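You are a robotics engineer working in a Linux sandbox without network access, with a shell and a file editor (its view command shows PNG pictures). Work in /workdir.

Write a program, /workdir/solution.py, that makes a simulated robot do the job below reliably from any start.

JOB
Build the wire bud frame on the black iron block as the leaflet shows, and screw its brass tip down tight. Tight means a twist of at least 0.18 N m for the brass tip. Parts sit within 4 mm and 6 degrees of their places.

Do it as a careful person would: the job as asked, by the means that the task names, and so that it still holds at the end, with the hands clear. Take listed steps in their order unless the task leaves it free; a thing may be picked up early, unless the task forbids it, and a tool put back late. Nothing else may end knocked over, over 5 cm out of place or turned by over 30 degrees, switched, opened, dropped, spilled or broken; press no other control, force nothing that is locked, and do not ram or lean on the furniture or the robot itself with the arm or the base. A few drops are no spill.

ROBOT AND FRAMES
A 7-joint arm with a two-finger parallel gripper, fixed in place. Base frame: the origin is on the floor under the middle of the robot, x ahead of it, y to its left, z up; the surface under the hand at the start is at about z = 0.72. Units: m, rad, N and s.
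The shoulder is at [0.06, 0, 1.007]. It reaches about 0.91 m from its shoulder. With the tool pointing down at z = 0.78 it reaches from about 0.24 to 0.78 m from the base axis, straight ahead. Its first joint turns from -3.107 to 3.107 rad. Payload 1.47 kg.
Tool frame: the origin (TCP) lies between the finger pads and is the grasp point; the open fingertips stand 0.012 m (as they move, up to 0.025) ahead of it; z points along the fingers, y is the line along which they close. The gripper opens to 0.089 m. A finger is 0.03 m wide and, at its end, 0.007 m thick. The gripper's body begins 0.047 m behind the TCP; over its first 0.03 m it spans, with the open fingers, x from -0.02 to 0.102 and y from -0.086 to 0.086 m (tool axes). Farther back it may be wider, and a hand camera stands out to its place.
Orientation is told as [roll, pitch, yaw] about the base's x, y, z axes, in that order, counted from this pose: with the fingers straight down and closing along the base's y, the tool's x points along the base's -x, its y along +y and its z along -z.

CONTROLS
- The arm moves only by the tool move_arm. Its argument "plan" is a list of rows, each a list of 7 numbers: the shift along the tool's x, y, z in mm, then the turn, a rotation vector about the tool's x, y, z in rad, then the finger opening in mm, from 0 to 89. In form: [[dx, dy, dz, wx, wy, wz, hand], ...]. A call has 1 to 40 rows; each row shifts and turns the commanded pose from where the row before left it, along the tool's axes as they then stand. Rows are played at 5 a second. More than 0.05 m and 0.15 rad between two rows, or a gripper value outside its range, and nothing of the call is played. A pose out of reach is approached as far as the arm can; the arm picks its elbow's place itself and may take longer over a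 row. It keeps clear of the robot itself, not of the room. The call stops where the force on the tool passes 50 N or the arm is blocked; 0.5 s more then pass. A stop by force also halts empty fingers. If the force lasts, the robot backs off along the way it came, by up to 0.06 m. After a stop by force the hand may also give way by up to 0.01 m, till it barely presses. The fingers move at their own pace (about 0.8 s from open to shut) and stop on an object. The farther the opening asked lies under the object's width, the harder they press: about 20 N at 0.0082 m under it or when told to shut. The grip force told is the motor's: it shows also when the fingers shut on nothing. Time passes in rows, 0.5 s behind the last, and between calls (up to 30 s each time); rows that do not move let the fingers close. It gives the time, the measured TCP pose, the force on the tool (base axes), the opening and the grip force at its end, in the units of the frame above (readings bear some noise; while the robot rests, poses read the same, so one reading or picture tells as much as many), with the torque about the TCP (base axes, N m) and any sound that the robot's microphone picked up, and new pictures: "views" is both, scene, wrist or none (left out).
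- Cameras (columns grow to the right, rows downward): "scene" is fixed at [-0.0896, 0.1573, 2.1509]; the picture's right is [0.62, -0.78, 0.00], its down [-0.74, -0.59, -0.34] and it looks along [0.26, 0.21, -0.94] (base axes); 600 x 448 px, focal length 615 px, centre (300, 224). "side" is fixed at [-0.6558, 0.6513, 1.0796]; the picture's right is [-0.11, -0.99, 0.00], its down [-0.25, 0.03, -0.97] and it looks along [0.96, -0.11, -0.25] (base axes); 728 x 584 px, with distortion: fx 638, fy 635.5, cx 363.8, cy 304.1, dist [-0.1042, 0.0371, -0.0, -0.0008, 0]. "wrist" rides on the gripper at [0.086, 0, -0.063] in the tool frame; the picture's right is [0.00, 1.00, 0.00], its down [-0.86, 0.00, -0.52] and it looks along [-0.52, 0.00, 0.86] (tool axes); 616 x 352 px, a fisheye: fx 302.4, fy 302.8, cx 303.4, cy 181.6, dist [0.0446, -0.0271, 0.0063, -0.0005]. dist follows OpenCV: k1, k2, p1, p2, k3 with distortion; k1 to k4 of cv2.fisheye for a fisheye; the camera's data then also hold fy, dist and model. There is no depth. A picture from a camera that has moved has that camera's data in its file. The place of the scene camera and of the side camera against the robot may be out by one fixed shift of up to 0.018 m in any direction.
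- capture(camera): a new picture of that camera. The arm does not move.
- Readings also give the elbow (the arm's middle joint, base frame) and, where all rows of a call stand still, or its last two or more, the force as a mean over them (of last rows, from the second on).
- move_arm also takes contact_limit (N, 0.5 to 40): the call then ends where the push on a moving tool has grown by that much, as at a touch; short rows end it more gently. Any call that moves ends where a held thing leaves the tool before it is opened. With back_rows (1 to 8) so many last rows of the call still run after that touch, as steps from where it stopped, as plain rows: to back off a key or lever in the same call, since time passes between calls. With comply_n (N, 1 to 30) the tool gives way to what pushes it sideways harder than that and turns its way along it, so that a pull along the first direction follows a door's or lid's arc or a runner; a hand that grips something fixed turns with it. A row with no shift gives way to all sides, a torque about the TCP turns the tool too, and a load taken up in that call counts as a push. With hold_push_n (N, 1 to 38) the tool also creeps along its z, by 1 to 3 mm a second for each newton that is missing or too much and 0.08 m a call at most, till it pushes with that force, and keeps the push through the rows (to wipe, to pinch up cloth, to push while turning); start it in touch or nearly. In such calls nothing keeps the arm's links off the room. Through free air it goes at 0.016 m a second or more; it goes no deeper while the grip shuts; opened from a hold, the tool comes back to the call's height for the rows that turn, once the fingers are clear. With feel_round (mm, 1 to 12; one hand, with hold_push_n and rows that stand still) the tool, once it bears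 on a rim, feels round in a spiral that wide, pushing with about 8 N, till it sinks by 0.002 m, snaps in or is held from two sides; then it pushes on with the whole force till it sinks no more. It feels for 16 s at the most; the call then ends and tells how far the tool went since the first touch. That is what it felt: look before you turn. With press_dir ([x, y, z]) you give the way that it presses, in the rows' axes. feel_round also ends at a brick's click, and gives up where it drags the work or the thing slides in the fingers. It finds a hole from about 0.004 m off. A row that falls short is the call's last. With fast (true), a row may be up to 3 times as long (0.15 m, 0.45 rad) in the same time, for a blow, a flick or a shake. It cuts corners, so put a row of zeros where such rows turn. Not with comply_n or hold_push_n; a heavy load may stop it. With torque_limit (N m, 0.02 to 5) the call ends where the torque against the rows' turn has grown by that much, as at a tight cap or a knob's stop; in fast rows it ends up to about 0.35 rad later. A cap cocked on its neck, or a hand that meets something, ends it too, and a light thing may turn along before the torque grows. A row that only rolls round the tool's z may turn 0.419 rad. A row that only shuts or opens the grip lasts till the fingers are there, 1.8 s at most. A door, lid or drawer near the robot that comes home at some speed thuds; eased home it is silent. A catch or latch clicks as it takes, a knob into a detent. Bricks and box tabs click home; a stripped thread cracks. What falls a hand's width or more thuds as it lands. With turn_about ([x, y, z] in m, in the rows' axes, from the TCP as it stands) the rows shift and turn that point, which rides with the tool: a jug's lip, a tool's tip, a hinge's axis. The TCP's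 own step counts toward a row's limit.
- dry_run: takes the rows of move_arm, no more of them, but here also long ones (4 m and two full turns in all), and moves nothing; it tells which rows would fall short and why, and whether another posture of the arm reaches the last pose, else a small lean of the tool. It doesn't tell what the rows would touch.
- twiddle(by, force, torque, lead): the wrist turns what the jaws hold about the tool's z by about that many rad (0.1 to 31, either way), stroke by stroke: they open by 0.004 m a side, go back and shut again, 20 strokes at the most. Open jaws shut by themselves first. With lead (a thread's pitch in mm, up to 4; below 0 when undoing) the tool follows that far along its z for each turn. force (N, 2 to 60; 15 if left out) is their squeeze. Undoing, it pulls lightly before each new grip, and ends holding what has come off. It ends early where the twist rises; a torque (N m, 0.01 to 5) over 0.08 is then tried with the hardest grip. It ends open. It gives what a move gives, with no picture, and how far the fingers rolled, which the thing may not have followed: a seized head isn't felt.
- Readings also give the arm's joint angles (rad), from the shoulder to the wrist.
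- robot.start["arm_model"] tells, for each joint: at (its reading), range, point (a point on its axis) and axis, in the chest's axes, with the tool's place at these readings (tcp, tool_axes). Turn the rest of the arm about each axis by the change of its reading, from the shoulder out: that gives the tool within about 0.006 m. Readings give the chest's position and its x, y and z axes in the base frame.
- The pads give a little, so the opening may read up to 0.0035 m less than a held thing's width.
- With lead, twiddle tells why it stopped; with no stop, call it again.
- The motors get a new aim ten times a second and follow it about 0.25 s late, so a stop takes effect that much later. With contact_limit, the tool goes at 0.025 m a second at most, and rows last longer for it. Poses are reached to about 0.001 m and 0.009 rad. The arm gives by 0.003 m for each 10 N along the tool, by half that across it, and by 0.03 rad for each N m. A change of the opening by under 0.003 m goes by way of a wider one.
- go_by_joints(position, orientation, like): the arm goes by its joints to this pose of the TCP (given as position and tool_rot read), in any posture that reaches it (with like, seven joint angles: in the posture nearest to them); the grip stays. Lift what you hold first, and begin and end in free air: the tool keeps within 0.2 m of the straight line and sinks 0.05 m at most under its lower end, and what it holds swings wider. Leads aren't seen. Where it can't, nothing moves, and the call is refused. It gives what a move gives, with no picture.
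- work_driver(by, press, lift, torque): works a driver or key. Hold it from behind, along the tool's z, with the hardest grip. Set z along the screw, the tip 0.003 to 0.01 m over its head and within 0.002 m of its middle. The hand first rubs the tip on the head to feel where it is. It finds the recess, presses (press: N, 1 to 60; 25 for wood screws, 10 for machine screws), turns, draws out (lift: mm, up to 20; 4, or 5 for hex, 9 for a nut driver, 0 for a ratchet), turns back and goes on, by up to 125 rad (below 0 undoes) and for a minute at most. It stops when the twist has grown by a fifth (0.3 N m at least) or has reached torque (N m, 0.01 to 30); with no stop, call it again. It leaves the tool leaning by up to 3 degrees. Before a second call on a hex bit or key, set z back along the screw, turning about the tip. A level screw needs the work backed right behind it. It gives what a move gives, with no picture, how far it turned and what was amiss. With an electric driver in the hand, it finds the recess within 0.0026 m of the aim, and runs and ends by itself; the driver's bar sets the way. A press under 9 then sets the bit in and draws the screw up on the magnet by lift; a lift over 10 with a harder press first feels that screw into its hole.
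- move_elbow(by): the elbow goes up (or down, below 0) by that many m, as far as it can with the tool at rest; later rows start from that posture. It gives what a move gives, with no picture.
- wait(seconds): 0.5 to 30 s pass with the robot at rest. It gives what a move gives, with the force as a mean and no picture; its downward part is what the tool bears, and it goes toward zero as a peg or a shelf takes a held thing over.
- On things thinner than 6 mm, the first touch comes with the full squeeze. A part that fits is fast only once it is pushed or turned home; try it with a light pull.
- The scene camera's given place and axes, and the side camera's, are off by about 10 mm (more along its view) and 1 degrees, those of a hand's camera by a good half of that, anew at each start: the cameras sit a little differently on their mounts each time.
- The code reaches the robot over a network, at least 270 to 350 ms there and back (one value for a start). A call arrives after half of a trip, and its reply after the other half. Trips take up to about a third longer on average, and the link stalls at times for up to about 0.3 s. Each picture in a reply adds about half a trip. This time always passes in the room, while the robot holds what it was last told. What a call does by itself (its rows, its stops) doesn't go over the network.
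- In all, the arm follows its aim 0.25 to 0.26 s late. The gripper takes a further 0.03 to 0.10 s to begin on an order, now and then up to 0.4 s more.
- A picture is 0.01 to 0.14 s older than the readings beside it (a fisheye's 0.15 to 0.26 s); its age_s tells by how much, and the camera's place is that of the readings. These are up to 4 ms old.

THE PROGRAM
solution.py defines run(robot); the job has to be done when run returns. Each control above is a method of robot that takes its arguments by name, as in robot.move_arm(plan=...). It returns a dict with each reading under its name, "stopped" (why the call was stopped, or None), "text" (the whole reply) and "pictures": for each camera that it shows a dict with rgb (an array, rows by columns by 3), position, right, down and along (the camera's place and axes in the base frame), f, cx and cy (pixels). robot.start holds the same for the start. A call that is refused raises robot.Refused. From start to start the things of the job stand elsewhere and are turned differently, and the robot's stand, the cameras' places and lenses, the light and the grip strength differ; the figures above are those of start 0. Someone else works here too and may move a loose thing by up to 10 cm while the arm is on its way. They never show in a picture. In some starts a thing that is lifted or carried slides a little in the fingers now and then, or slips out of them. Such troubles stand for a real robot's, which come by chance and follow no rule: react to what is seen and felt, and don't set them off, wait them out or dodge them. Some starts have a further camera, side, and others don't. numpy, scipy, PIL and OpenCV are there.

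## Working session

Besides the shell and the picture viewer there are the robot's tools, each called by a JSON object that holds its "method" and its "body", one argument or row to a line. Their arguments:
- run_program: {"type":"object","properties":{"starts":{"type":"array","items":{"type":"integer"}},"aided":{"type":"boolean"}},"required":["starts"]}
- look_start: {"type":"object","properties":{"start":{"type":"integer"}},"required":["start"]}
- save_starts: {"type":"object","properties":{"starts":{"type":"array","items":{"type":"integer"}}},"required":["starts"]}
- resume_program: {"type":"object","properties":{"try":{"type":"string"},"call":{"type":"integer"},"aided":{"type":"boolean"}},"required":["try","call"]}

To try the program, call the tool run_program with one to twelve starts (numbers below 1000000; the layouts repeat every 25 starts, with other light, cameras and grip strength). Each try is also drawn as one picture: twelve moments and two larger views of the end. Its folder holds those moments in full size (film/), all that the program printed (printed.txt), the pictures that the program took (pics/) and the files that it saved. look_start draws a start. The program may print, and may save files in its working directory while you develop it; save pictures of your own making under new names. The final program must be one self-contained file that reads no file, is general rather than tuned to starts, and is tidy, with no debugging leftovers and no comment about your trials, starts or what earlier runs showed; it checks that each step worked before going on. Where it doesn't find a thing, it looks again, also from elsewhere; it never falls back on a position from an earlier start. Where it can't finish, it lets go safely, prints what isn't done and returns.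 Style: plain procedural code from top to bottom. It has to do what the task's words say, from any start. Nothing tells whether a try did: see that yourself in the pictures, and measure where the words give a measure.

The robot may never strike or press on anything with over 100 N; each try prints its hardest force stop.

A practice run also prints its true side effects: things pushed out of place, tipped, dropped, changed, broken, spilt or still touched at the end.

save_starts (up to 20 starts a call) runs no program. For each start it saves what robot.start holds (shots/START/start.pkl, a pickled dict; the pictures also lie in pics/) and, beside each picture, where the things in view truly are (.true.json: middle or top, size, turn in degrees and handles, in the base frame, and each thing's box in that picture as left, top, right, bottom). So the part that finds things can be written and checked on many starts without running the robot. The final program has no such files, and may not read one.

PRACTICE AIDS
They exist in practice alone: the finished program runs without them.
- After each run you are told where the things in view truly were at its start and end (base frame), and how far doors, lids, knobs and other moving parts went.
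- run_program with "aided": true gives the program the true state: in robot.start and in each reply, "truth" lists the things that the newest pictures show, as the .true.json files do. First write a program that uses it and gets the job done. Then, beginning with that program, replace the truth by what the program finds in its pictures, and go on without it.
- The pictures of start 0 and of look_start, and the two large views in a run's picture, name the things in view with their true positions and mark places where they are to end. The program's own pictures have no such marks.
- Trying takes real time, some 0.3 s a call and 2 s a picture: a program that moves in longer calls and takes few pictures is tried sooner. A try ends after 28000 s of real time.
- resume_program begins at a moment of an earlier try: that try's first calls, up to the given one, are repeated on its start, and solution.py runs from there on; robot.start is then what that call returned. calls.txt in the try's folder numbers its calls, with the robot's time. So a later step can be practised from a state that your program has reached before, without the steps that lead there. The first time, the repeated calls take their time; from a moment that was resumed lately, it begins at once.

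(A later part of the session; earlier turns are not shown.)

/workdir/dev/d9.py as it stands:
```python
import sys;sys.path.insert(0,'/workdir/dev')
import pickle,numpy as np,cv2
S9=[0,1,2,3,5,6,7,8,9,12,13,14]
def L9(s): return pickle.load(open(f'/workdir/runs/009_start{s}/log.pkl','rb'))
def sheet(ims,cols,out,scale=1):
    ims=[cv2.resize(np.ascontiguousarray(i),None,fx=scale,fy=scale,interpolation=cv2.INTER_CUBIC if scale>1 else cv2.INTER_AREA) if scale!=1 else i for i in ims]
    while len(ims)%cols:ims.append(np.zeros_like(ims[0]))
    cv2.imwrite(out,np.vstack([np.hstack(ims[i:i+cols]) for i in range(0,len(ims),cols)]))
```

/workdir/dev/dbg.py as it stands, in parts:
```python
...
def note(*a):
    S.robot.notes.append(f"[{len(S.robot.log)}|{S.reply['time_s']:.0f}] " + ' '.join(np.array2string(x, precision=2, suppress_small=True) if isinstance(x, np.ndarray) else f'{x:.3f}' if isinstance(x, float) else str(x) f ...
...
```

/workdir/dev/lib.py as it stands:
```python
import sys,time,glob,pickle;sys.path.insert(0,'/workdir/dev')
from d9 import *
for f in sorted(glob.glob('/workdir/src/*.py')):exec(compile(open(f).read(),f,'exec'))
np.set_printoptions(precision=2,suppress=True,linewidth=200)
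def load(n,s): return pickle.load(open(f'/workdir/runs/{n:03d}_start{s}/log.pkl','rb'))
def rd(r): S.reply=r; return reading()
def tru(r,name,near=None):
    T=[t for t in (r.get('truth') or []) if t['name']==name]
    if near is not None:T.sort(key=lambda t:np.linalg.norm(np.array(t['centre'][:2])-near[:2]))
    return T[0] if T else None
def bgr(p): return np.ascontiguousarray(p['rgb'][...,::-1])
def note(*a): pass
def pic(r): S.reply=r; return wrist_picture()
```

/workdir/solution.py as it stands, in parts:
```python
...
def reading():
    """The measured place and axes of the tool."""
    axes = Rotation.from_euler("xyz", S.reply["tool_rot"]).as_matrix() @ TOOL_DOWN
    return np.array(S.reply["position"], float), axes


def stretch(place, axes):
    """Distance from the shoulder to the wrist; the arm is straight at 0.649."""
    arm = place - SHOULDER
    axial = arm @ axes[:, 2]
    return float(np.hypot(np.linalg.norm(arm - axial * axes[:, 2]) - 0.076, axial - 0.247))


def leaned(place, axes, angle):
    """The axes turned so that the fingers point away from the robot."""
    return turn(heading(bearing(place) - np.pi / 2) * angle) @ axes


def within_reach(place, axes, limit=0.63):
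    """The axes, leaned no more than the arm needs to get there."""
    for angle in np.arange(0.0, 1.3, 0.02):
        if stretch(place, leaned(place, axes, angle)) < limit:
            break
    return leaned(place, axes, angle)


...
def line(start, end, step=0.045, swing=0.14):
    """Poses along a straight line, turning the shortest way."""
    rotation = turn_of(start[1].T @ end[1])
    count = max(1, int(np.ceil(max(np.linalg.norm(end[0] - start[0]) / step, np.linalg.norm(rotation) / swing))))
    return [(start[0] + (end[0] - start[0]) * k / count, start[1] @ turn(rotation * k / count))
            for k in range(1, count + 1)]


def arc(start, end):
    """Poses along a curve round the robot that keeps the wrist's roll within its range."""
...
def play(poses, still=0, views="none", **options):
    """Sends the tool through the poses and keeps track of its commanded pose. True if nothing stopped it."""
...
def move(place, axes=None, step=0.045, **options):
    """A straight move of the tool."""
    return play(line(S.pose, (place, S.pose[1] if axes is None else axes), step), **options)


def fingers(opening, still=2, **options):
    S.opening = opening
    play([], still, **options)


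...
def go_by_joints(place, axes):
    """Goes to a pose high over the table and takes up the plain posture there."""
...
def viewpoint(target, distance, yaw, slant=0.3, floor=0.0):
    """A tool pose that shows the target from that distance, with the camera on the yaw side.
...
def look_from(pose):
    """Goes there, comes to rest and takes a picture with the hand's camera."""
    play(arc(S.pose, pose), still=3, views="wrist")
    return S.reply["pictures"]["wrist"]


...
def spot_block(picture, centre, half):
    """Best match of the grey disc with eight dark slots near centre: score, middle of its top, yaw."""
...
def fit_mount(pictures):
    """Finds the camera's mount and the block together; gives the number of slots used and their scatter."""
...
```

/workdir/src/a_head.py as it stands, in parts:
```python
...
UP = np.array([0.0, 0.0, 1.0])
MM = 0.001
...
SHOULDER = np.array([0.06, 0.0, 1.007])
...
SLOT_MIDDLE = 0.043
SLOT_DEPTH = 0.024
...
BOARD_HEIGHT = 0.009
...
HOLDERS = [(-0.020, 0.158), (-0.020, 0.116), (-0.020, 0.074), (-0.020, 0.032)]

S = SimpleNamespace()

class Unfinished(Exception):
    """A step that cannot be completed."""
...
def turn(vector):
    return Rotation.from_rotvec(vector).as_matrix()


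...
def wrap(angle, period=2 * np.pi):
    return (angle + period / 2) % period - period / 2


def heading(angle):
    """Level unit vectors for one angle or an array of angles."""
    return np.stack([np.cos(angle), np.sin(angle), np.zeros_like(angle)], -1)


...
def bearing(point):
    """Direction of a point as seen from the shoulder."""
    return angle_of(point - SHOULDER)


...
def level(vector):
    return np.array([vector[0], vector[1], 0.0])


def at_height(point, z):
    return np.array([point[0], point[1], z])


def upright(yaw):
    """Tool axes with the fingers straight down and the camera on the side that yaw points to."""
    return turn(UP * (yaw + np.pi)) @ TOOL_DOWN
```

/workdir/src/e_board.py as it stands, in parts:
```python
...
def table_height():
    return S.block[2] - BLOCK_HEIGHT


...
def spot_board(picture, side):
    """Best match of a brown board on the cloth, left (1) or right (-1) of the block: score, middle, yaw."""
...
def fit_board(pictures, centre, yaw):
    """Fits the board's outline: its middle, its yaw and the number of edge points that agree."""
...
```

```bash
cd /workdir; sed -i '/S.dbg = /d' src/e_board.py; cat > src/h_survey.py <<'E'

# ---------------------------------------------------------------- finding the work

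def find_block():
    """Looks along the table until the block shows."""
    start = bearing(S.pose[0])
    for attempt, way in enumerate((0.6 * start, 0.0, 0.6, -0.6, 1.2, -1.2, 0.3, -0.3, 0.9, -0.9)):
        target = at_height(SHOULDER + 0.56 * heading(way), 0.75)
        pose = viewpoint(target, 0.44, way, 0.5, 1.08)
        if attempt == 0:
            go_by_joints(*pose)
        picture = look_from(pose)
        score, block, yaw = spot_block(picture, target, 0.45)
        if score > 0.1:
            picture = look_from(viewpoint(block, 0.42, bearing(block), 0.35, 1.05))
            score, S.block, S.yaw = spot_block(picture, block, 0.15)
            if score > 0.15:
                return picture
    raise Unfinished("the iron block was not found")


def block_views(twist):
    """Poses all round the block, two of them leaning, from which the camera's mount can be told."""
    way = bearing(S.block)
    poses = []
    for yaw, slant, lean in ((2.3, 0.3, 0), (1.1, 0.55, 0.4), (0, 0.1, 0), (-1.1, 0.55, -0.4), (-2.3, 0.3, 0)):
        place, axes = viewpoint(S.block, 0.36 + 0.1 * abs(lean), way + yaw + twist, slant, 1.02)
        swing = turn(heading(way) * lean)
        poses.append((S.block + swing @ (place - S.block), swing @ axes))
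    return poses


def find_board(picture, side):
    """Finds one parts board roughly and takes a picture from above it."""
    score, centre, yaw = spot_board(picture, side)
    if score < 0.3:
        centre, yaw = S.block + side * 0.28 * heading(bearing(S.block) + np.pi / 2), bearing(S.block)
    for distance in (0.38, 0.44, 0.40):
        picture = look_from(viewpoint(centre, distance, yaw, 0.3, 1.02))
        score, found, turned = spot_board(picture, side)
        if score > 0.5 and np.linalg.norm(found - centre) < 0.04:
            return picture, found, turned
        if score > 0.2:
            centre, yaw = found, turned
    raise Unfinished("a parts board was not found")


def survey():
    """Finds the block and the two boards, and how the hand's camera sits on its mount."""
    move(at_height(S.pose[0], max(S.pose[0][2], 1.13)))
    pictures = [find_block()]
    boards = {1: find_board(pictures[0], 1)}
    pictures += [look_from(pose) for pose in block_views(0.0)]
    boards[-1] = find_board(pictures[0], -1)
    pictures += [boards[1][0], boards[-1][0]]
    for twist in (0.4, -0.4, None):
        count, scatter = fit_mount(pictures)
        note('mount', count, scatter, S.mount * 1000, S.block * 1000, np.degrees(S.yaw))
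        if count >= 30 and scatter < 0.4:
            break
        if twist is None:
            raise Unfinished("the block's slots could not be measured")
        pictures = [look_from(pose) for pose in block_views(twist)]
    S.boards = {}
    for side, (picture, centre, yaw) in boards.items():
        centre, yaw, agreeing = fit_board([picture], at_height(centre, table_height() + BOARD_HEIGHT), yaw)
        note('board', side, centre * 1000, np.degrees(yaw), agreeing)
        if agreeing < 60:
            raise Unfinished("a parts board could not be measured")
        S.boards[side] = (centre, yaw)


def on_board(side, outward, inward):
    """The point of a board that lies so far from its middle, away from the robot and toward the block."""
    centre, yaw = S.boards[side]
    return centre + outward * heading(yaw) - side * inward * heading(yaw + np.pi / 2)

E
cat > src/i_ribs.py <<'E'

# ---------------------------------------------------------------- the ribs

def holding(point, place, axes, limit=0.632):
    """The tool pose that puts a point of the tool at a place, leaning no more than the reach asks."""
    for angle in np.arange(0.0, 1.0, 0.01):
        leaning = leaned(place, axes, angle)
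        if stretch(place - leaning @ point, leaning) < limit:
            break
    return place - leaning @ point, leaning


def carry(point, places, axes, start=None, limit=0.632):
    """Poses that take a point of the tool along straight lines through the places."""
    poses = [start or S.pose]
    for place in places:
        here = poses[-1][0] + poses[-1][1] @ point
        for waypoint, _ in line((here, axes), (place, axes), 0.04):
            poses += line(poses[-1], holding(point, waypoint, axes, limit), 0.049)
    return poses[1:]


def where(point):
    """Measured place of a point that rides with the tool."""
    place, axes = reading()
    return place + axes @ point


def aim(point, target):
    """Brings a point of the tool right over the target, as finely as the arm's millimetre steps allow."""
    for _ in range(4):
        miss = level(target - where(point))
        if np.abs(miss).max() < 0.58 * MM:
            break
        move(S.pose[0] + np.round(miss / MM) * MM, still=1)
    return level(target - where(point))


def take_rib(side, holder):
    """Grips a rib in its holder and gives the middle of its foot's lower edge in the tool's axes."""
    foot, yaw = on_board(side, *holder), S.boards[side][1]
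    grip = foot + RIB_GRIP * UP
    S.opening = 30.0
    over = grip + 0.078 * UP
    S.tag = 'over'
    picture = look_from((over, within_reach(over, upright(yaw))))
    S.tag = 'down'
    if not move(grip, upright(yaw), still=1):
        raise Unfinished("a rib could not be reached")
    aim(np.zeros(3), grip)
    S.tag = 'closed'
    fingers(0.0, 4, views="wrist")
    place, axes = reading()
    held = axes.T @ (foot - place)
    note('take', side, held * 1000, S.reply['finger_gap'], S.reply['wrist_force'])
    return held * [1, 0, 1]


def set_rib(foot, way):
    """Carries the rib to the slot that points that way and pushes it to the slot's bottom."""
    mouth = S.block + SLOT_MIDDLE * heading(way)
    here = where(foot)
    high = S.block[2] + 0.245
    axes = S.pose[1]
    S.tag = 'lift'
    poses = line(S.pose, (S.pose[0] + 0.024 * UP, axes), 0.012)
    poses += carry(foot, [at_height(here, high)], axes, poses[-1])
    poses += arc(poses[-1], holding(foot, at_height(mouth, high), upright(way)))
    poses += carry(foot, [mouth + 0.012 * UP], upright(way), poses[-1], 0.636)
    poses += carry(foot, [mouth + 0.004 * UP], upright(way), poses[-1], 0.642)
    if not play(poses, still=3, views="wrist"):
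        raise Unfinished("the way to a slot was blocked")
    out, aside = heading(way), heading(way + np.pi / 2)
    for along, across in ((0, 0), (1.5, 0), (-1.5, 0), (0, 1.5), (0, -1.5), (3, 0), (-3, 0), (1.5, 1.5), (-1.5, 1.5), (1.5, -1.5), (-1.5, -1.5)):
        S.tag = 'aim'
        target = mouth + (along * out + across * aside) * MM
        miss = aim(foot, target)
        top = S.pose[0]
        S.tag = 'push'
        move(top - 0.032 * UP, contact_limit=3.0)
        depth = mouth[2] - where(foot)[2]
        note('probe', along, across, 'miss', np.array([miss @ out, miss @ aside]) * 1000, 'depth', depth * 1000, S.reply['wrist_force'], S.reply['finger_gap'])
        if depth > SLOT_DEPTH - 0.004:
            break
        move(top, still=1)
    else:
        raise Unfinished("a rib did not go into its slot")
    S.tag = 'open'
    fingers(14.0, 3, views="wrist")
    over = S.pose[0] + 0.09 * UP
    play(carry(np.zeros(3), [over], upright(way), limit=0.64))


def set_ribs():
    ways = S.yaw + np.arange(8) * np.pi / 4
    ways = sorted(ways, key=lambda way: wrap(way - bearing(S.block)))
    for holder, left, right in zip(HOLDERS, ways[4:], ways[3::-1]):
        for side, way in ((1, left), (-1, right)):
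            set_rib(take_rib(side, holder), way)

E
sed -i 's/^S = SimpleNamespace()/# A rib: the height of the grip over its foot.\nRIB_GRIP = 0.191\n\nS = SimpleNamespace()/' src/a_head.py
cat > dev/x2.py <<'E'
def run(robot):
    S.robot, S.reply, S.opening, S.mount = robot, robot.start, 89.0, np.zeros(6)
    S.pose = reading()
    survey()
    set_ribs()
    S.tag='end'
    look_from(viewpoint(S.block, .42, bearing(S.block), .3, 1.05))
E
cat > mk.sh <<'E'
#!/bin/bash
cd /workdir; cat src/[a-y]_*.py "$@" dev/dbg.py > solution.py; python3 -m py_compile solution.py
E
chmod +x mk.sh; ./mk.sh dev/x2.py
```

```text
(no output)
```

{"method": "run_program", "body": {
  "starts": [0,2,8,9,13,14,15,21],
  "aided": true
}}

```text
start 0: the program ran to its end; ended at 262 s after 105 calls; force stops 0; side effects: none; picture: runs/011_start0/film.png
truly, at the start (base frame, m): iron block middle [0.286, 0.505, 0.848], turned -48.0 degrees; wire rib middle [0.159, 0.568, 0.846], turned 44.0 degrees; wire rib middle [0.13, 0.598, 0.846], turned 44.0 degrees; wire rib middle [0.101, 0.629, 0.846], turned 44.0 degrees; wire rib middle [0.072, 0.659, 0.846], turned 44.0 degrees; wire rib middle [0.346, 0.391, 0.846], turned 45.0 degrees; wire rib middle [0.375, 0.362, 0.846], turned 45.0 degrees; wire rib middle [0.405, 0.332, 0.846], turned 45.0 degrees; wire rib middle [0.435, 0.302, 0.846], turned 45.0 degrees; woven wire band middle [-0.003, 0.749, 0.74], turned -46.0 degrees; large twisted hoop middle [0.523, 0.225, 0.744], turned -45.0 degrees; small twisted hoop middle [-0.003, 0.749, 0.744], turned -46.0 degrees; crown cup middle [0.666, 0.132, 0.731], turned 139.0 degrees; brass tip middle [0.415, 0.17, 0.742], turned -37.0 degrees; parts board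 middle [0.059, 0.684, 0.733], turned -46.0 degrees; long piece of binding wire middle [0.257, 0.674, 0.721]
truly, at the end (base frame, m): iron block middle [0.286, 0.505, 0.848], turned -48.0 degrees; wire rib middle [0.291, 0.56, 0.843], turned 87.0 degrees; wire rib middle [0.249, 0.546, 0.843], turned 132.0 degrees; wire rib middle [0.231, 0.51, 0.843], turned 177.0 degrees; wire rib middle [0.243, 0.47, 0.843], turned -138.0 degrees; wire rib middle [0.328, 0.54, 0.843], turned 42.0 degrees; wire rib middle [0.341, 0.502, 0.843], turned -2.0 degrees; wire rib middle [0.322, 0.464, 0.843], turned -48.0 degrees; wire rib middle [0.283, 0.45, 0.843], turned -93.0 degrees; woven wire band middle [-0.003, 0.749, 0.74], turned -46.0 degrees; large twisted hoop middle [0.523, 0.225, 0.744], turned -45.0 degrees; small twisted hoop middle [-0.003, 0.749, 0.744], turned -46.0 degrees; crown cup middle [0.666, 0.132, 0.731], turned 139.0 degrees; brass tip middle [0.415, 0.17, 0.742], turned -37.0 degrees; leaflet middle [0.42, 0.733, 0.853], turned -37.0 degrees; long piece of binding wire middle [0.257, 0.674, 0.721]

start 2: the program ran to its end; ended at 354 s after 179 calls; force stops 0; side effects: bud side is still touched; picture: runs/011_start2/film.png
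truly, at the start (base frame, m): iron block middle [0.661, -0.025, 0.848], turned -83.0 degrees; wire rib middle [0.625, 0.106, 0.846], turned 0.0 degrees; wire rib middle [0.625, 0.148, 0.846], turned 0.0 degrees; wire rib middle [0.625, 0.19, 0.846], turned 0.0 degrees; wire rib middle [0.625, 0.232, 0.846], turned 0.0 degrees; wire rib middle [0.615, -0.155, 0.846], turned 2.0 degrees; wire rib middle [0.617, -0.197, 0.846], turned 2.0 degrees; wire rib middle [0.618, -0.239, 0.846], turned 2.0 degrees; wire rib middle [0.62, -0.281, 0.846], turned 2.0 degrees; woven wire band middle [0.633, 0.349, 0.74], turned -90.0 degrees; large twisted hoop middle [0.632, -0.397, 0.744], turned -88.0 degrees; small twisted hoop middle [0.633, 0.349, 0.744], turned -90.0 degrees; crown cup middle [0.524, -0.596, 0.731], turned 3.0 degrees; brass tip middle [0.581, -0.525, 0.742], turned 103.0 degrees; parts board middle [0.629, -0.317, 0.733], turned -88.0 degrees
truly, at the end (base frame, m): iron block middle [0.661, -0.025, 0.848], turned -83.0 degrees; wire rib middle [0.716, -0.015, 0.843], turned 7.0 degrees; wire rib middle [0.695, 0.018, 0.843], turned 52.0 degrees; wire rib middle [0.652, 0.03, 0.843], turned 97.0 degrees; wire rib middle [0.618, 0.009, 0.843], turned 142.0 degrees; wire rib middle [0.705, -0.059, 0.843], turned -38.0 degrees; wire rib middle [0.668, -0.079, 0.843], turned -83.0 degrees; wire rib middle [0.626, -0.067, 0.843], turned -128.0 degrees; wire rib middle [0.609, -0.03, 0.87], turned -173.0 degrees; woven wire band middle [0.633, 0.349, 0.74], turned -90.0 degrees; large twisted hoop middle [0.632, -0.397, 0.744], turned -88.0 degrees; small twisted hoop middle [0.633, 0.349, 0.744], turned -90.0 degrees; crown cup middle [0.524, -0.596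, 0.731], turned 3.0 degrees; brass tip middle [0.581, -0.525, 0.742], turned 103.0 degrees; long piece of binding wire middle [0.759, 0.095, 0.721]; leaflet middle [0.9, 0.0, 0.853], turned -86.0 degrees
lution.py", line 656, in run
    _run(R)
    ~~~~^^^
  File "solution.py", line 629, in run
    set_ribs()
    ~~~~~~~~^^
  File "solution.py", line 623, in set_ribs
    set_rib(take_rib(side, holder), way)
    ~~~~~~~^^^^^^^^^^^^^^^^^^^^^^^^^^^^^
  File "solution.py", line 611, in set_rib
    raise Unfinished("a rib did not go into its slot")
<run_path>.Unfinished: a rib did not go into its slot

start 8: the program ran to its end; ended at 269 s after 108 calls; force stops 0; side effects: none; picture: runs/011_start8/film.png
truly, at the start (base frame, m): iron block middle [0.561, 0.388, 0.848], turned -47.0 degrees; wire rib middle [0.419, 0.432, 0.846], turned 42.0 degrees; wire rib middle [0.391, 0.463, 0.846], turned 42.0 degrees; wire rib middle [0.363, 0.494, 0.846], turned 42.0 degrees; wire rib middle [0.335, 0.525, 0.846], turned 42.0 degrees; wire rib middle [0.628, 0.25, 0.846], turned 45.0 degrees; wire rib middle [0.658, 0.22, 0.846], turned 45.0 degrees; wire rib middle [0.688, 0.191, 0.846], turned 45.0 degrees; wire rib middle [0.717, 0.161, 0.846], turned 45.0 degrees; woven wire band middle [0.261, 0.618, 0.74], turned -48.0 degrees; large twisted hoop middle [0.805, 0.084, 0.744], turned -45.0 degrees; small twisted hoop middle [0.261, 0.618, 0.744], turned -48.0 degrees; crown cup middle [0.539, 0.215, 0.736], turned 118.0 degrees; brass tip middle [0.882, -0.057, 0.738], turned 109.0 degrees; parts board middle [0.322, 0.551, 0.733], turned -48.0 degrees
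truly, at the end (base frame, m): iron block middle [0.561, 0.388, 0.848], turned -47.0 degrees; wire rib middle [0.602, 0.425, 0.843], turned 43.0 degrees; wire rib middle [0.564, 0.443, 0.843], turned 87.0 degrees; wire rib middle [0.522, 0.426, 0.843], turned 133.0 degrees; wire rib middle [0.506, 0.39, 0.843], turned 178.0 degrees; wire rib middle [0.617, 0.388, 0.843], turned -2.0 degrees; wire rib middle [0.597, 0.346, 0.843], turned -48.0 degrees; wire rib middle [0.559, 0.333, 0.843], turned -92.0 degrees; wire rib middle [0.52, 0.351, 0.843], turned -138.0 degrees; woven wire band middle [0.261, 0.618, 0.74], turned -48.0 degrees; large twisted hoop middle [0.805, 0.084, 0.744], turned -45.0 degrees; small twisted hoop middle [0.261, 0.618, 0.744], turned -48.0 degrees; crown cup middle [0.539, 0.215, 0.736], turned 118.0 degrees; brass tip middle [0.882, -0.057, 0.738], turned 109.0 degrees; leaflet middle [0.713, 0.588, 0.853], turned -44.0 degrees; long piece of binding wire middle [0.54, 0.533, 0.721]

start 9: the program ran to its end; ended at 269 s after 108 calls; force stops 0; side effects: none; picture: runs/011_start9/film.png
truly, at the start (base frame, m): iron block middle [0.393, 0.474, 0.848], turned -38.0 degrees; wire rib middle [0.276, 0.584, 0.846], turned 46.0 degrees; wire rib middle [0.246, 0.614, 0.846], turned 46.0 degrees; wire rib middle [0.215, 0.643, 0.846], turned 46.0 degrees; wire rib middle [0.185, 0.672, 0.846], turned 46.0 degrees; wire rib middle [0.487, 0.391, 0.846], turned 45.0 degrees; wire rib middle [0.517, 0.362, 0.846], turned 45.0 degrees; wire rib middle [0.546, 0.332, 0.846], turned 45.0 degrees; wire rib middle [0.576, 0.302, 0.846], turned 45.0 degrees; woven wire band middle [0.106, 0.759, 0.74], turned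 -44.0 degrees; large twisted hoop middle [0.664, 0.225, 0.744], turned -45.0 degrees; small twisted hoop middle [0.106, 0.759, 0.744], turned -44.0 degrees; crown cup middle [0.519, 0.198, 0.735], turned 129.0 degrees; brass tip middle [0.567, 0.141, 0.738], turned 134.0 degrees; parts board middle [0.607, 0.282, 0.733], turned -45.0 degrees
truly, at the end (base frame, m): iron block middle [0.393, 0.474, 0.848], turned -38.0 degrees; wire rib middle [0.386, 0.528, 0.843], turned 97.0 degrees; wire rib middle [0.352, 0.511, 0.843], turned 142.0 degrees; wire rib middle [0.338, 0.468, 0.843], turned -173.0 degrees; wire rib middle [0.361, 0.429, 0.843], turned -128.0 degrees; wire rib middle [0.43, 0.515, 0.843], turned 52.0 degrees; wire rib middle [0.448, 0.479, 0.843], turned 7.0 degrees; wire rib middle [0.438, 0.442, 0.843], turned -38.0 degrees; wire rib middle [0.399, 0.419, 0.843], turned -83.0 degrees; woven wire band middle [0.106, 0.759, 0.74], turned -44.0 degrees; large twisted hoop middle [0.664, 0.225, 0.744], turned -45.0 degrees; small twisted hoop middle [0.106, 0.759, 0.744], turned -44.0 degrees; crown cup middle [0.519, 0.198, 0.735], turned 129.0 degrees; brass tip middle [0.567, 0.141, 0.738], turned 134.0 degrees; leaflet middle [0.54, 0.742, 0.853], turned -37.0 degrees; long piece of binding wire middle [0.399, 0.674, 0.721]

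start 13: the program ran to its end; ended at 155 s after 71 calls; force stops 0; side effects: none; picture: runs/011_start13/film.png
truly, at the start (base frame, m): iron block middle [0.698, -0.005, 0.848], turned -90.0 degrees; wire rib middle [0.649, 0.165, 0.846], turned 0.0 degrees; wire rib middle [0.649, 0.207, 0.846], turned 0.0 degrees; wire rib middle [0.649, 0.249, 0.846], turned 0.0 degrees; wire rib middle [0.649, 0.291, 0.846], turned 0.0 degrees; wire rib middle [0.671, -0.118, 0.846], turned 0.0 degrees; wire rib middle [0.671, -0.16, 0.846], turned 0.0 degrees; wire rib middle [0.671, -0.202, 0.846], turned 0.0 degrees; wire rib middle [0.671, -0.244, 0.846], turned 0.0 degrees; woven wire band middle [0.658, 0.409, 0.74], turned -90.0 degrees; large twisted hoop middle [0.679, -0.36, 0.744], turned -90.0 degrees; small twisted hoop middle [0.658, 0.409, 0.744], turned -90.0 degrees; crown cup middle [0.772, -0.214, 0.74], turned 102.0 degrees; brass tip middle [0.564, -0.352, 0.738], turned 146.0 degrees; parts board middle [0.679, -0.28, 0.733], turned -90.0 degrees; wire S-hook middle [0.86, -0.26, 0.722], turned 25.0 degrees
truly, at the end (base frame, m): iron block middle [0.698, -0.005, 0.848], turned -90.0 degrees; wire rib middle [0.753, -0.007, 0.843], turned 0.0 degrees; wire rib middle [0.739, 0.032, 0.843], turned 45.0 degrees; wire rib middle [0.649, 0.249, 0.846], turned 0.0 degrees; wire rib middle [0.649, 0.291, 0.846], turned 0.0 degrees; wire rib middle [0.737, -0.044, 0.843], turned -45.0 degrees; wire rib middle [0.689, -0.164, 0.851], turned 0.0 degrees; wire rib middle [0.671, -0.201, 0.846], turned 0.0 degrees; wire rib middle [0.671, -0.243, 0.846], turned 0.0 degrees; woven wire band middle [0.658, 0.409, 0.74], turned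 -90.0 degrees; large twisted hoop middle [0.679, -0.36, 0.744], turned -90.0 degrees; small twisted hoop middle [0.658, 0.409, 0.744], turned -90.0 degrees; crown cup middle [0.772, -0.214, 0.74], turned 102.0 degrees; brass tip middle [0.564, -0.352, 0.738], turned 146.0 degrees; parts board middle [0.679, -0.28, 0.733], turned -90.0 degrees
solution.py", line 656, in run
    _run(R)
    ~~~~^^^
  File "solution.py", line 629, in run
    set_ribs()
    ~~~~~~~~^^
  File "solution.py", line 623, in set_ribs
    set_rib(take_rib(side, holder), way)
    ~~~~~~~^^^^^^^^^^^^^^^^^^^^^^^^^^^^^
  File "solution.py", line 596, in set_rib
    raise Unfinished("the way to a slot was blocked")
<run_path>.Unfinished: the way to a slot was blocked

start 14: the program ran to its end; ended at 128 s after 69 calls; force stops 0; side effects: bud side is still touched; picture: runs/011_start14/film.png
truly, at the start (base frame, m): iron block middle [0.53, -0.089, 0.848], turned -17.0 degrees; wire rib middle [0.518, 0.062, 0.846], turned 0.0 degrees; wire rib middle [0.517, 0.104, 0.846], turned 0.0 degrees; wire rib middle [0.517, 0.146, 0.846], turned 0.0 degrees; wire rib middle [0.517, 0.188, 0.846], turned 0.0 degrees; wire rib middle [0.52, -0.219, 0.846], turned -1.0 degrees; wire rib middle [0.519, -0.261, 0.846], turned -1.0 degrees; wire rib middle [0.519, -0.303, 0.846], turned -1.0 degrees; wire rib middle [0.518, -0.345, 0.846], turned -1.0 degrees; woven wire band middle [0.525, 0.306, 0.74], turned -90.0 degrees; large twisted hoop middle [0.525, -0.462, 0.744], turned -91.0 degrees; small twisted hoop middle [0.525, 0.306, 0.744], turned -90.0 degrees; crown cup middle [0.462, -0.632, 0.731], turned 21.0 degrees; brass tip middle [0.603, -0.667, 0.738], turned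 -93.0 degrees; parts board middle [0.526, -0.382, 0.733], turned -91.0 degrees
truly, at the end (base frame, m): iron block middle [0.53, -0.089, 0.848], turned -17.0 degrees; wire rib middle [0.573, -0.067, 0.866], turned 28.0 degrees; wire rib middle [0.517, 0.104, 0.846], turned 0.0 degrees; wire rib middle [0.517, 0.146, 0.846], turned 0.0 degrees; wire rib middle [0.517, 0.188, 0.846], turned 0.0 degrees; wire rib middle [0.52, -0.219, 0.846], turned -1.0 degrees; wire rib middle [0.519, -0.261, 0.846], turned -1.0 degrees; wire rib middle [0.519, -0.303, 0.846], turned -1.0 degrees; wire rib middle [0.518, -0.345, 0.846], turned -1.0 degrees; woven wire band middle [0.525, 0.306, 0.74], turned -90.0 degrees; large twisted hoop middle [0.525, -0.462, 0.744], turned -91.0 degrees; small twisted hoop middle [0.525, 0.306, 0.744], turned -90.0 degrees; crown cup middle [0.462, -0.632, 0.731], turned 21.0 degrees; brass tip middle [0.603, -0.667, 0.738], turned -93.0 degrees; leaflet middle [0.785, -0.004, 0.853], turned -96.0 degrees; long piece of binding wire middle [0.659, 0.045, 0.721]
lution.py", line 656, in run
    _run(R)
    ~~~~^^^
  File "solution.py", line 629, in run
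    set_ribs()
    ~~~~~~~~^^
  File "solution.py", line 623, in set_ribs
    set_rib(take_rib(side, holder), way)
    ~~~~~~~^^^^^^^^^^^^^^^^^^^^^^^^^^^^^
  File "solution.py", line 611, in set_rib
    raise Unfinished("a rib did not go into its slot")
<run_path>.Unfinished: a rib did not go into its slot

start 15: the program ran to its end; ended at 54 s after 15 calls; force stops 0; side effects: none; picture: runs/011_start15/film.png
truly, at the start (base frame, m): iron block middle [0.487, -0.402, 0.848], turned -132.0 degrees; wire rib middle [0.588, -0.295, 0.846], turned -41.0 degrees; wire rib middle [0.615, -0.263, 0.846], turned -41.0 degrees; wire rib middle [0.643, -0.231, 0.846], turned -41.0 degrees; wire rib middle [0.67, -0.199, 0.846], turned -41.0 degrees; wire rib middle [0.398, -0.482, 0.846], turned -44.0 degrees; wire rib middle [0.369, -0.513, 0.846], turned -44.0 degrees; wire rib middle [0.34, -0.543, 0.846], turned -44.0 degrees; wire rib middle [0.31, -0.573, 0.846], turned -44.0 degrees; woven wire band middle [0.753, -0.115, 0.74], turned -131.0 degrees; large twisted hoop middle [0.236, -0.663, 0.744], turned -134.0 degrees; small twisted hoop middle [0.753, -0.115, 0.744], turned -131.0 degrees; crown cup middle [0.425, -0.58, 0.74], turned -130.0 degrees; brass tip middle [0.092, -0.773, 0.738], turned 124.0 degrees; parts board middle [0.291, -0.605, 0.733], turned -134.0 degrees; wire S-hook middle [0.424, -0.721, 0.722], turned -20.0 degrees
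truly, at the end (base frame, m): iron block middle [0.487, -0.402, 0.848], turned -132.0 degrees; wire rib middle [0.581, -0.302, 0.846], turned -41.0 degrees; wire rib middle [0.616, -0.263, 0.846], turned -41.0 degrees; wire rib middle [0.643, -0.231, 0.846], turned -41.0 degrees; wire rib middle [0.67, -0.199, 0.846], turned -41.0 degrees; wire rib middle [0.398, -0.482, 0.846], turned -44.0 degrees; wire rib middle [0.369, -0.513, 0.846], turned -44.0 degrees; wire rib middle [0.34, -0.543, 0.846], turned -44.0 degrees; wire rib middle [0.31, -0.573, 0.846], turned -44.0 degrees; woven wire band middle [0.753, -0.115, 0.74], turned -131.0 degrees; large twisted hoop middle [0.236, -0.663, 0.744], turned -134.0 degrees; small twisted hoop middle [0.753, -0.115, 0.744], turned -131.0 degrees; crown cup middle [0.425, -0.58, 0.74], turned -130.0 degrees; brass tip middle [0.092, -0.773, 0.738], turned 124.0 degrees; parts board middle [0.694, -0.183, 0.733], turned -131.0 degrees; long piece of binding wire middle [0.674, -0.398, 0.721]
solution.py", line 656, in run
    _run(R)
    ~~~~^^^
  File "solution.py", line 629, in run
    set_ribs()
    ~~~~~~~~^^
  File "solution.py", line 623, in set_ribs
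    set_rib(take_rib(side, holder), way)
    ~~~~~~~^^^^^^^^^^^^^^^^^^^^^^^^^^^^^
  File "solution.py", line 596, in set_rib
    raise Unfinished("the way to a slot was blocked")
<run_path>.Unfinished: the way to a slot was blocked

start 21: the program ran to its end; ended at 242 s after 91 calls; force stops 0; side effects: none; picture: runs/011_start21/film.png
truly, at the start (base frame, m): iron block middle [0.562, -0.07, 0.848], turned -90.0 degrees; wire rib middle [0.521, 0.056, 0.846], turned 0.0 degrees; wire rib middle [0.521, 0.098, 0.846], turned 0.0 degrees; wire rib middle [0.521, 0.14, 0.846], turned 0.0 degrees; wire rib middle [0.521, 0.182, 0.846], turned 0.0 degrees; wire rib middle [0.518, -0.226, 0.846], turned 1.0 degrees; wire rib middle [0.519, -0.268, 0.846], turned 1.0 degrees; wire rib middle [0.519, -0.31, 0.846], turned 1.0 degrees; wire rib middle [0.52, -0.352, 0.846], turned 1.0 degrees; woven wire band middle [0.529, 0.3, 0.74], turned -90.0 degrees; large twisted hoop middle [0.529, -0.468, 0.744], turned -89.0 degrees; small twisted hoop middle [0.529, 0.3, 0.744], turned -90.0 degrees; crown cup middle [0.425, -0.188, 0.736], turned -133.0 degrees; brass tip middle [0.395, -0.465, 0.738], turned -174.0 degrees
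truly, at the end (base frame, m): iron block middle [0.562, -0.07, 0.848], turned -90.0 degrees; wire rib middle [0.616, -0.07, 0.843], turned 0.0 degrees; wire rib middle [0.602, -0.033, 0.843], turned 45.0 degrees; wire rib middle [0.565, -0.015, 0.843], turned 90.0 degrees; wire rib middle [0.523, -0.031, 0.843], turned 135.0 degrees; wire rib middle [0.598, -0.111, 0.843], turned -45.0 degrees; wire rib middle [0.562, -0.125, 0.843], turned -90.0 degrees; wire rib middle [0.523, -0.109, 0.843], turned -134.0 degrees; wire rib middle [0.506, -0.069, 0.843], turned -180.0 degrees; woven wire band middle [0.529, 0.3, 0.74], turned -90.0 degrees; large twisted hoop middle [0.529, -0.468, 0.744], turned -89.0 degrees; small twisted hoop middle [0.529, 0.3, 0.744], turned -90.0 degrees; crown cup middle [0.425, -0.188, 0.736], turned -133.0 degrees; brass tip middle [0.395, -0.465, 0.738], turned -174.0 degrees; leaflet middle [0.782, -0.05, 0.853], turned -90.0 degrees; long piece of binding wire middle [0.659, 0.045, 0.721]
```

```bash
cd /workdir; for s in 0 21 13 15; do echo == $s; grep -v '^ \|^Trace' runs/011_start$s/notes.txt | cut -c1-120; done; for s in 2 14; do echo == $s;  grep -v '^ \|^Trace' runs/011_start$s/notes.txt | cut -c1-100 | awk 'NR<=3 || /take/ || /probe 0 0/ || /depth 2[0-9]/'; done
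```

```text
== 0
[11|38] mount 57 0.141 [ 4.22 -2.82  4.27 -1.08  1.43  2.43] [285.71 505.69 750.21] -2.888
[11|38] board 1 [ 58.85 685.49 729.21] 43.803 181
[11|38] board -1 [466.05 283.03 729.21] 45.095 123
[16|54] take 1 [ -0.03  -0.48 191.09] 0.003 [-0.8, 0.1, -0.5]
[22|68] probe 0 0 miss [ 0.78 -0.02] depth 23.999 [-0.9, 0.1, 0.6] 0.003
[31|82] take -1 [ -0.58  -0.43 190.39] 0.003 [-0.2, -0.3, 0.2]
[33|91] probe 0 0 miss [ 0.18 -0.09] depth 24.098 [-1.3, -0.1, 0.5] 0.003
[40|103] take 1 [  0.4   -0.44 190.59] 0.003 [0.4, 0.0, 0.3]
[45|116] probe 0 0 miss [-0.11  0.23] depth 23.998 [-0.3, 0.3, 0.5] 0.003
[52|130] take -1 [  0.82   0.75 191.48] 0.003 [0.8, -1.0, 0.2]
[55|140] probe 0 0 miss [-0.27  0.17] depth 23.894 [0.3, -0.1, 1.1] 0.003
[63|153] take 1 [  0.07   0.56 189.79] 0.003 [0.1, -0.1, 0.0]
[66|166] probe 0 0 miss [-0.15  0.06] depth 23.998 [-0.2, -0.2, -0.2] 0.003
[74|181] take -1 [ -0.2   -0.64 191.29] 0.003 [-0.3, -0.1, 0.5]
[78|194] probe 0 0 miss [-0.18  0.62] depth 23.798 [0.2, 0.3, -0.1] 0.003
[85|207] take 1 [  0.82  -0.98 191.18] 0.003 [-0.4, 0.9, 0.4]
[90|223] probe 0 0 miss [ 0.37 -0.3 ] depth 23.995 [1.0, 0.0, 0.6] 0.003
[96|237] take -1 [ -0.49   0.   190.49] 0.003 [0.7, -0.1, 0.1]
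[102|253] probe 0 0 miss [-0.2   0.91] depth 23.900 [1.1, 0.8, -0.1] 0.003
== 21
[11|38] mount 59 0.218 [ 2.09  3.63 -0.03 13.34  8.06  5.64] [561.84 -69.74 749.89] 0.031
[11|38] board 1 [529.61 210.17 728.89] 0.131 102
[11|38] board -1 [ 528.87 -387.84  728.89] 0.814 119
[16|54] take 1 [  0.09   0.18 191.01] 0.003 [0.0, -0.2, 0.2]
[21|66] probe 0 0 miss [-0.25 -0.32] depth 23.899 [0.5, 0.8, 1.9] 0.003
[27|76] take -1 [  0.62  -0.26 190.7 ] 0.003 [0.1, -0.4, -0.2]
[32|89] probe 0 0 miss [ 0.05 -0.11] depth 24.398 [0.1, 0.0, 0.5] 0.003
[37|98] take 1 [  0.58  -0.11 190.01] 0.003 [0.4, 0.4, 0.1]
[40|108] probe 0 0 miss [0.28 0.29] depth 23.999 [-0.6, 0.3, 0.0] 0.003
[46|119] take -1 [ -0.57   0.58 191.3 ] 0.003 [0.3, 0.3, 0.1]
[48|129] probe 0 0 miss [0.02 0.44] depth 24.099 [-0.2, -0.3, 0.9] 0.003
[55|142] take 1 [ -0.32  -0.02 191.81] 0.003 [0.8, -0.1, 0.3]
[57|152] probe 0 0 miss [-0.51 -0.12] depth 24.100 [0.2, -0.1, 1.0] 0.003
[63|163] take -1 [  0.52  -0.47 190.21] 0.003 [-0.6, -0.4, 1.0]
[66|176] probe 0 0 miss [ 0.43 -0.06] depth 24.200 [0.1, -0.6, 0.9] 0.003
[72|189] take 1 [  0.18  -0.81 192.  ] 0.003 [-0.2, -0.3, 0.7]
[76|202] probe 0 0 miss [ 0.73 -0.01] depth 23.698 [-0.4, -0.3, 0.4] 0.003
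[83|217] take -1 [ -0.28   0.4  189.21] 0.003 [-0.4, -0.6, -1.2]
[88|232] probe 0 0 miss [-0.34  0.39] depth 23.798 [-0.6, 0.9, 0.6] 0.003
== 13
[11|40] mount 54 0.149 [  1.27  -0.59  -3.15  -0.16 -11.03   4.43] [697.89  -4.7  748.76] -0.166
[11|40] board 1 [657.17 319.13 727.76] -0.293 174
[11|40] board -1 [ 678.77 -279.63  727.76] -0.097 148
[18|57] take 1 [ -0.22  -0.01 191.14] 0.003 [-0.9, -0.4, -0.2]
[24|71] probe 0 0 miss [-0.96  0.  ] depth 23.799 [-0.6, 0.0, 0.4] 0.003
[33|86] take -1 [ -1.35   0.56 190.74] 0.003 [0.5, 0.7, -0.1]
[36|95] probe 0 0 miss [-0.02 -0.14] depth -1.204 [0.0, -0.1, -0.3] 0.003
[39|99] probe 1.500 0 miss [-0.14  0.21] depth -0.905 [0.8, 0.0, -0.3] 0.003
[42|103] probe -1.500 0 miss [-0.6  -0.07] depth -1.104 [0.5, 0.3, -0.3] 0.003
[45|106] probe 0 1.500 miss [0.06 0.3 ] depth -1.204 [0.2, 0.6, 0.3] 0.003
[48|110] probe 0 -1.500 miss [ 0.26 -0.08] depth -1.004 [0.2, 0.3, -0.2] 0.003
[52|116] probe 3 0 miss [-0.34  0.35] depth 21.999 [0.9, 0.8, 0.2] 0.003
[58|128] take 1 [ -0.14   0.49 190.24] 0.003 [0.7, 0.4, 0.0]
[64|141] probe 0 0 miss [0.78 0.19] depth 24.202 [0.8, 0.5, 0.7] 0.003
[70|152] take -1 [ -0.81   0.2  191.34] 0.003 [0.2, -0.3, -0.2]
<run_path>.Unfinished: the way to a slot was blocked

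== 15
[11|38] mount 57 0.155 [-2.38 -3.34 -0.34 -3.89  2.77  7.52] [ 487.14 -402.18  750.13] 2.533
[11|38] board 1 [ 694.69 -183.6   729.13] -40.775 175
[11|38] board -1 [ 291.53 -605.33  729.13] -43.848 190
[14|51] take 1 [  0.75  -0.64 190.37] 0.003 [0.2, -0.1, 0.0]
<run_path>.Unfinished: the way to a slot was blocked

== 2
[11|40] mount 59 0.135 [  5.53  -0.76  -9.37 -15.55  -6.13  -1.66] [660.99 -24.39 749.8 ] 6.714
[11|40] board 1 [632.27 259.86 728.8 ] 0.023 113
[11|40] board -1 [ 628.8  -316.76  728.8 ] 2.115 129
[14|54] take 1 [  0.64  -1.22 191.99] 0.003 [0.3, 0.7, -0.1]
[18|64] probe 0 0 miss [ 0.54 -0.2 ] depth 23.797 [0.8, 0.7, 0.0] 0.003
[24|75] take -1 [ -0.79  -0.59 190.39] 0.003 [-0.7, -0.3, 0.7]
[28|86] probe 0 0 miss [-0.13  0.27] depth 24.097 [-0.4, 0.4, 0.8] 0.003
[34|98] take 1 [ -0.46  -0.72 190.69] 0.003 [0.0, 0.6, -0.5]
[38|109] probe 0 0 miss [0.24 0.15] depth -1.004 [0.8, -0.4, 0.4] 0.003
[60|138] probe 3 0 miss [-0.37 -0.92] depth 21.988 [0.4, 0.2, 0.2] 0.003
[67|150] take -1 [ -0.17   0.35 190.19] 0.003 [0.5, 0.6, -0.4]
[73|165] probe 0 0 miss [ 0.11 -0.19] depth 23.798 [0.9, -0.5, 0.8] 0.003
[81|180] take 1 [ -0.5   -0.63 188.99] 0.003 [-0.4, -0.6, 0.0]
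[83|190] probe 0 0 miss [0.22 0.07] depth 23.999 [0.6, -0.6, 0.9] 0.003
[92|206] take -1 [  0.74   0.37 188.59] 0.003 [0.6, -0.5, 0.2]
[96|219] probe 0 0 miss [-0.09  0.4 ] depth 24.200 [0.9, -0.4, 0.4] 0.003
[105|236] take 1 [  0.17   0.28 191.3 ] 0.003 [-0.4, -0.6, 0.2]
[107|246] probe 0 0 miss [0.06 0.54] depth -0.798 [1.1, 0.4, -0.9] 0.003
[127|273] probe 3 0 miss [ 0.54 -0.3 ] depth 22.598 [0.6, -0.2, 1.0] 0.003
[133|286] take -1 [  1.19   0.52 191.29] 0.003 [0.9, -0.5, -0.8]
[140|304] probe 0 0 miss [ 0.99 -0.22] depth -1.007 [-0.3, 0.5, 0.1] 0.003
== 14
[11|39] mount 50 0.175 [-6.3  -2.8   0.56 -5.31  1.41 -7.07] [529.99 -88.82 749.42] -16.730
[11|39] board 1 [525.52 216.66 728.42] 0.248 92
[11|39] board -1 [ 525.52 -381.12  728.42] -0.607 96
[15|53] take 1 [  0.19  -0.76 191.28] 0.003 [0.5, -0.5, 0.8]
[19|63] probe 0 0 miss [-0.37 -0.18] depth -2.202 [0.0, 0.5, 0.2] 0.003
```

```bash
cd /workdir; cat > /tmp/a.py <<'E'
exec(open('dev/lib.py').read())
for s in (13,15):
    L=load(11,s);r=L[-1];print(r['text']);pl=np.array(r['call'][1]['plan']);print(len(pl));print(pl[:6]);print(L[-2]['position'],L[-2]['tag'])
    print([t for t in r['truth'] if t['name']=='wire rib'][:8:5])
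E
python3 /tmp/a.py; tail -3 runs/011_start15/calls.txt | cut -c1-300
```

```text
time_s: 154.9
position: [0.6528, -0.1601, 1.1162]
tool_rot: [0.014, 0.057, 3.141]
wrist_force: [-1.9, 0.8, 3.5]
ft_torque: [-0.01, -0.09, -0.01]
finger_gap: 0.0
grasp_force: 19.2
joint angles: [-0.305, 0.546, 0.075, 0.874, -0.04, 1.662, -0.246]
elbow: [0.2497, -0.0549, 1.2319]
joints allow a turn about the tool's z of: [3.491, -2.967]
chest position: [-0.0005, 0.0003, 1.0069]
chest axes: [[1.0, 0.0, 0.0005], [0.0, 1.0, -0.0001], [-0.0005, 0.0001, 1.0]]
stopped in row 10: the held thing left the tool; the commanded pose is now the measured one
32
[[ -0.     0.    -8.     0.     0.     0.     0.  ]
 [ -0.     0.    -8.     0.     0.     0.     0.  ]
 [ -0.     0.    -8.     0.     0.     0.     0.  ]
 [ -0.03  -0.17 -34.62   0.     0.     0.     0.  ]
 [ -0.03  -0.17 -34.62   0.     0.     0.     0.  ]
 [ -0.03  -0.17 -34.62   0.     0.     0.     0.  ]]
[0.6592, -0.1634, 0.9191] closed
[{'name': 'wire rib', 'centre': [0.753, -0.007, 0.843], 'size': [0.087, 0.003, 0.234], 'yaw': 0.0, 'tilt': 1, 'foot_top_z': [0.726, 0.96]}, {'name': 'wire rib', 'centre': [0.689, -0.164, 0.851], 'size': [0.087, 0.003, 0.234], 'yaw': 0.0, 'tilt': 9, 'foot_top_z': [0.728, 0.973]}]
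time_s: 54.1
position: [0.5699, -0.2867, 1.1484]
tool_rot: [-0.011, 0.042, 2.431]
wrist_force: [-0.6, -0.3, 3.9]
ft_torque: [-0.06, -0.05, -0.02]
finger_gap: 0.0
grasp_force: 22.8
joint angles: [-0.546, 0.475, 0.058, 0.885, -0.024, 1.74, 0.209]
elbow: [0.2153, -0.0939, 1.245]
joints allow a turn about the tool's z of: [2.967, -3.316]
chest position: [-0.0004, 0.0003, 1.007]
chest axes: [[1.0, 0.0, 0.0003], [0.0, 1.0, -0.0002], [-0.0003, 0.0002, 1.0]]
stopped in row 11: the held thing left the tool; the commanded pose is now the measured one
24
[[  0.     0.    -8.     0.     0.     0.     0.  ]
 [  0.     0.    -8.     0.     0.     0.     0.  ]
 [  0.     0.    -8.     0.     0.     0.     0.  ]
 [ -0.11   0.09 -34.48   0.     0.     0.     0.  ]
 [ -0.11   0.09 -34.48   0.     0.     0.     0.  ]
 [ -0.11   0.09 -34.48   0.     0.     0.     0.  ]]
[0.5762, -0.2904, 0.9195] closed
[{'name': 'wire rib', 'centre': [0.581, -0.302, 0.846], 'size': [0.087, 0.003, 0.234], 'yaw': -41.0, 'tilt': 3, 'foot_top_z': [0.729, 0.963]}, {'name': 'wire rib', 'centre': [0.369, -0.513, 0.846], 'size': [0.087, 0.003, 0.234], 'yaw': -44.0, 'tilt': 2, 'foot_top_z': [0.729, 0.963]}]
13 49.0 s move_arm
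14 51.0 s move_arm
15 54.1 s move_arm
```

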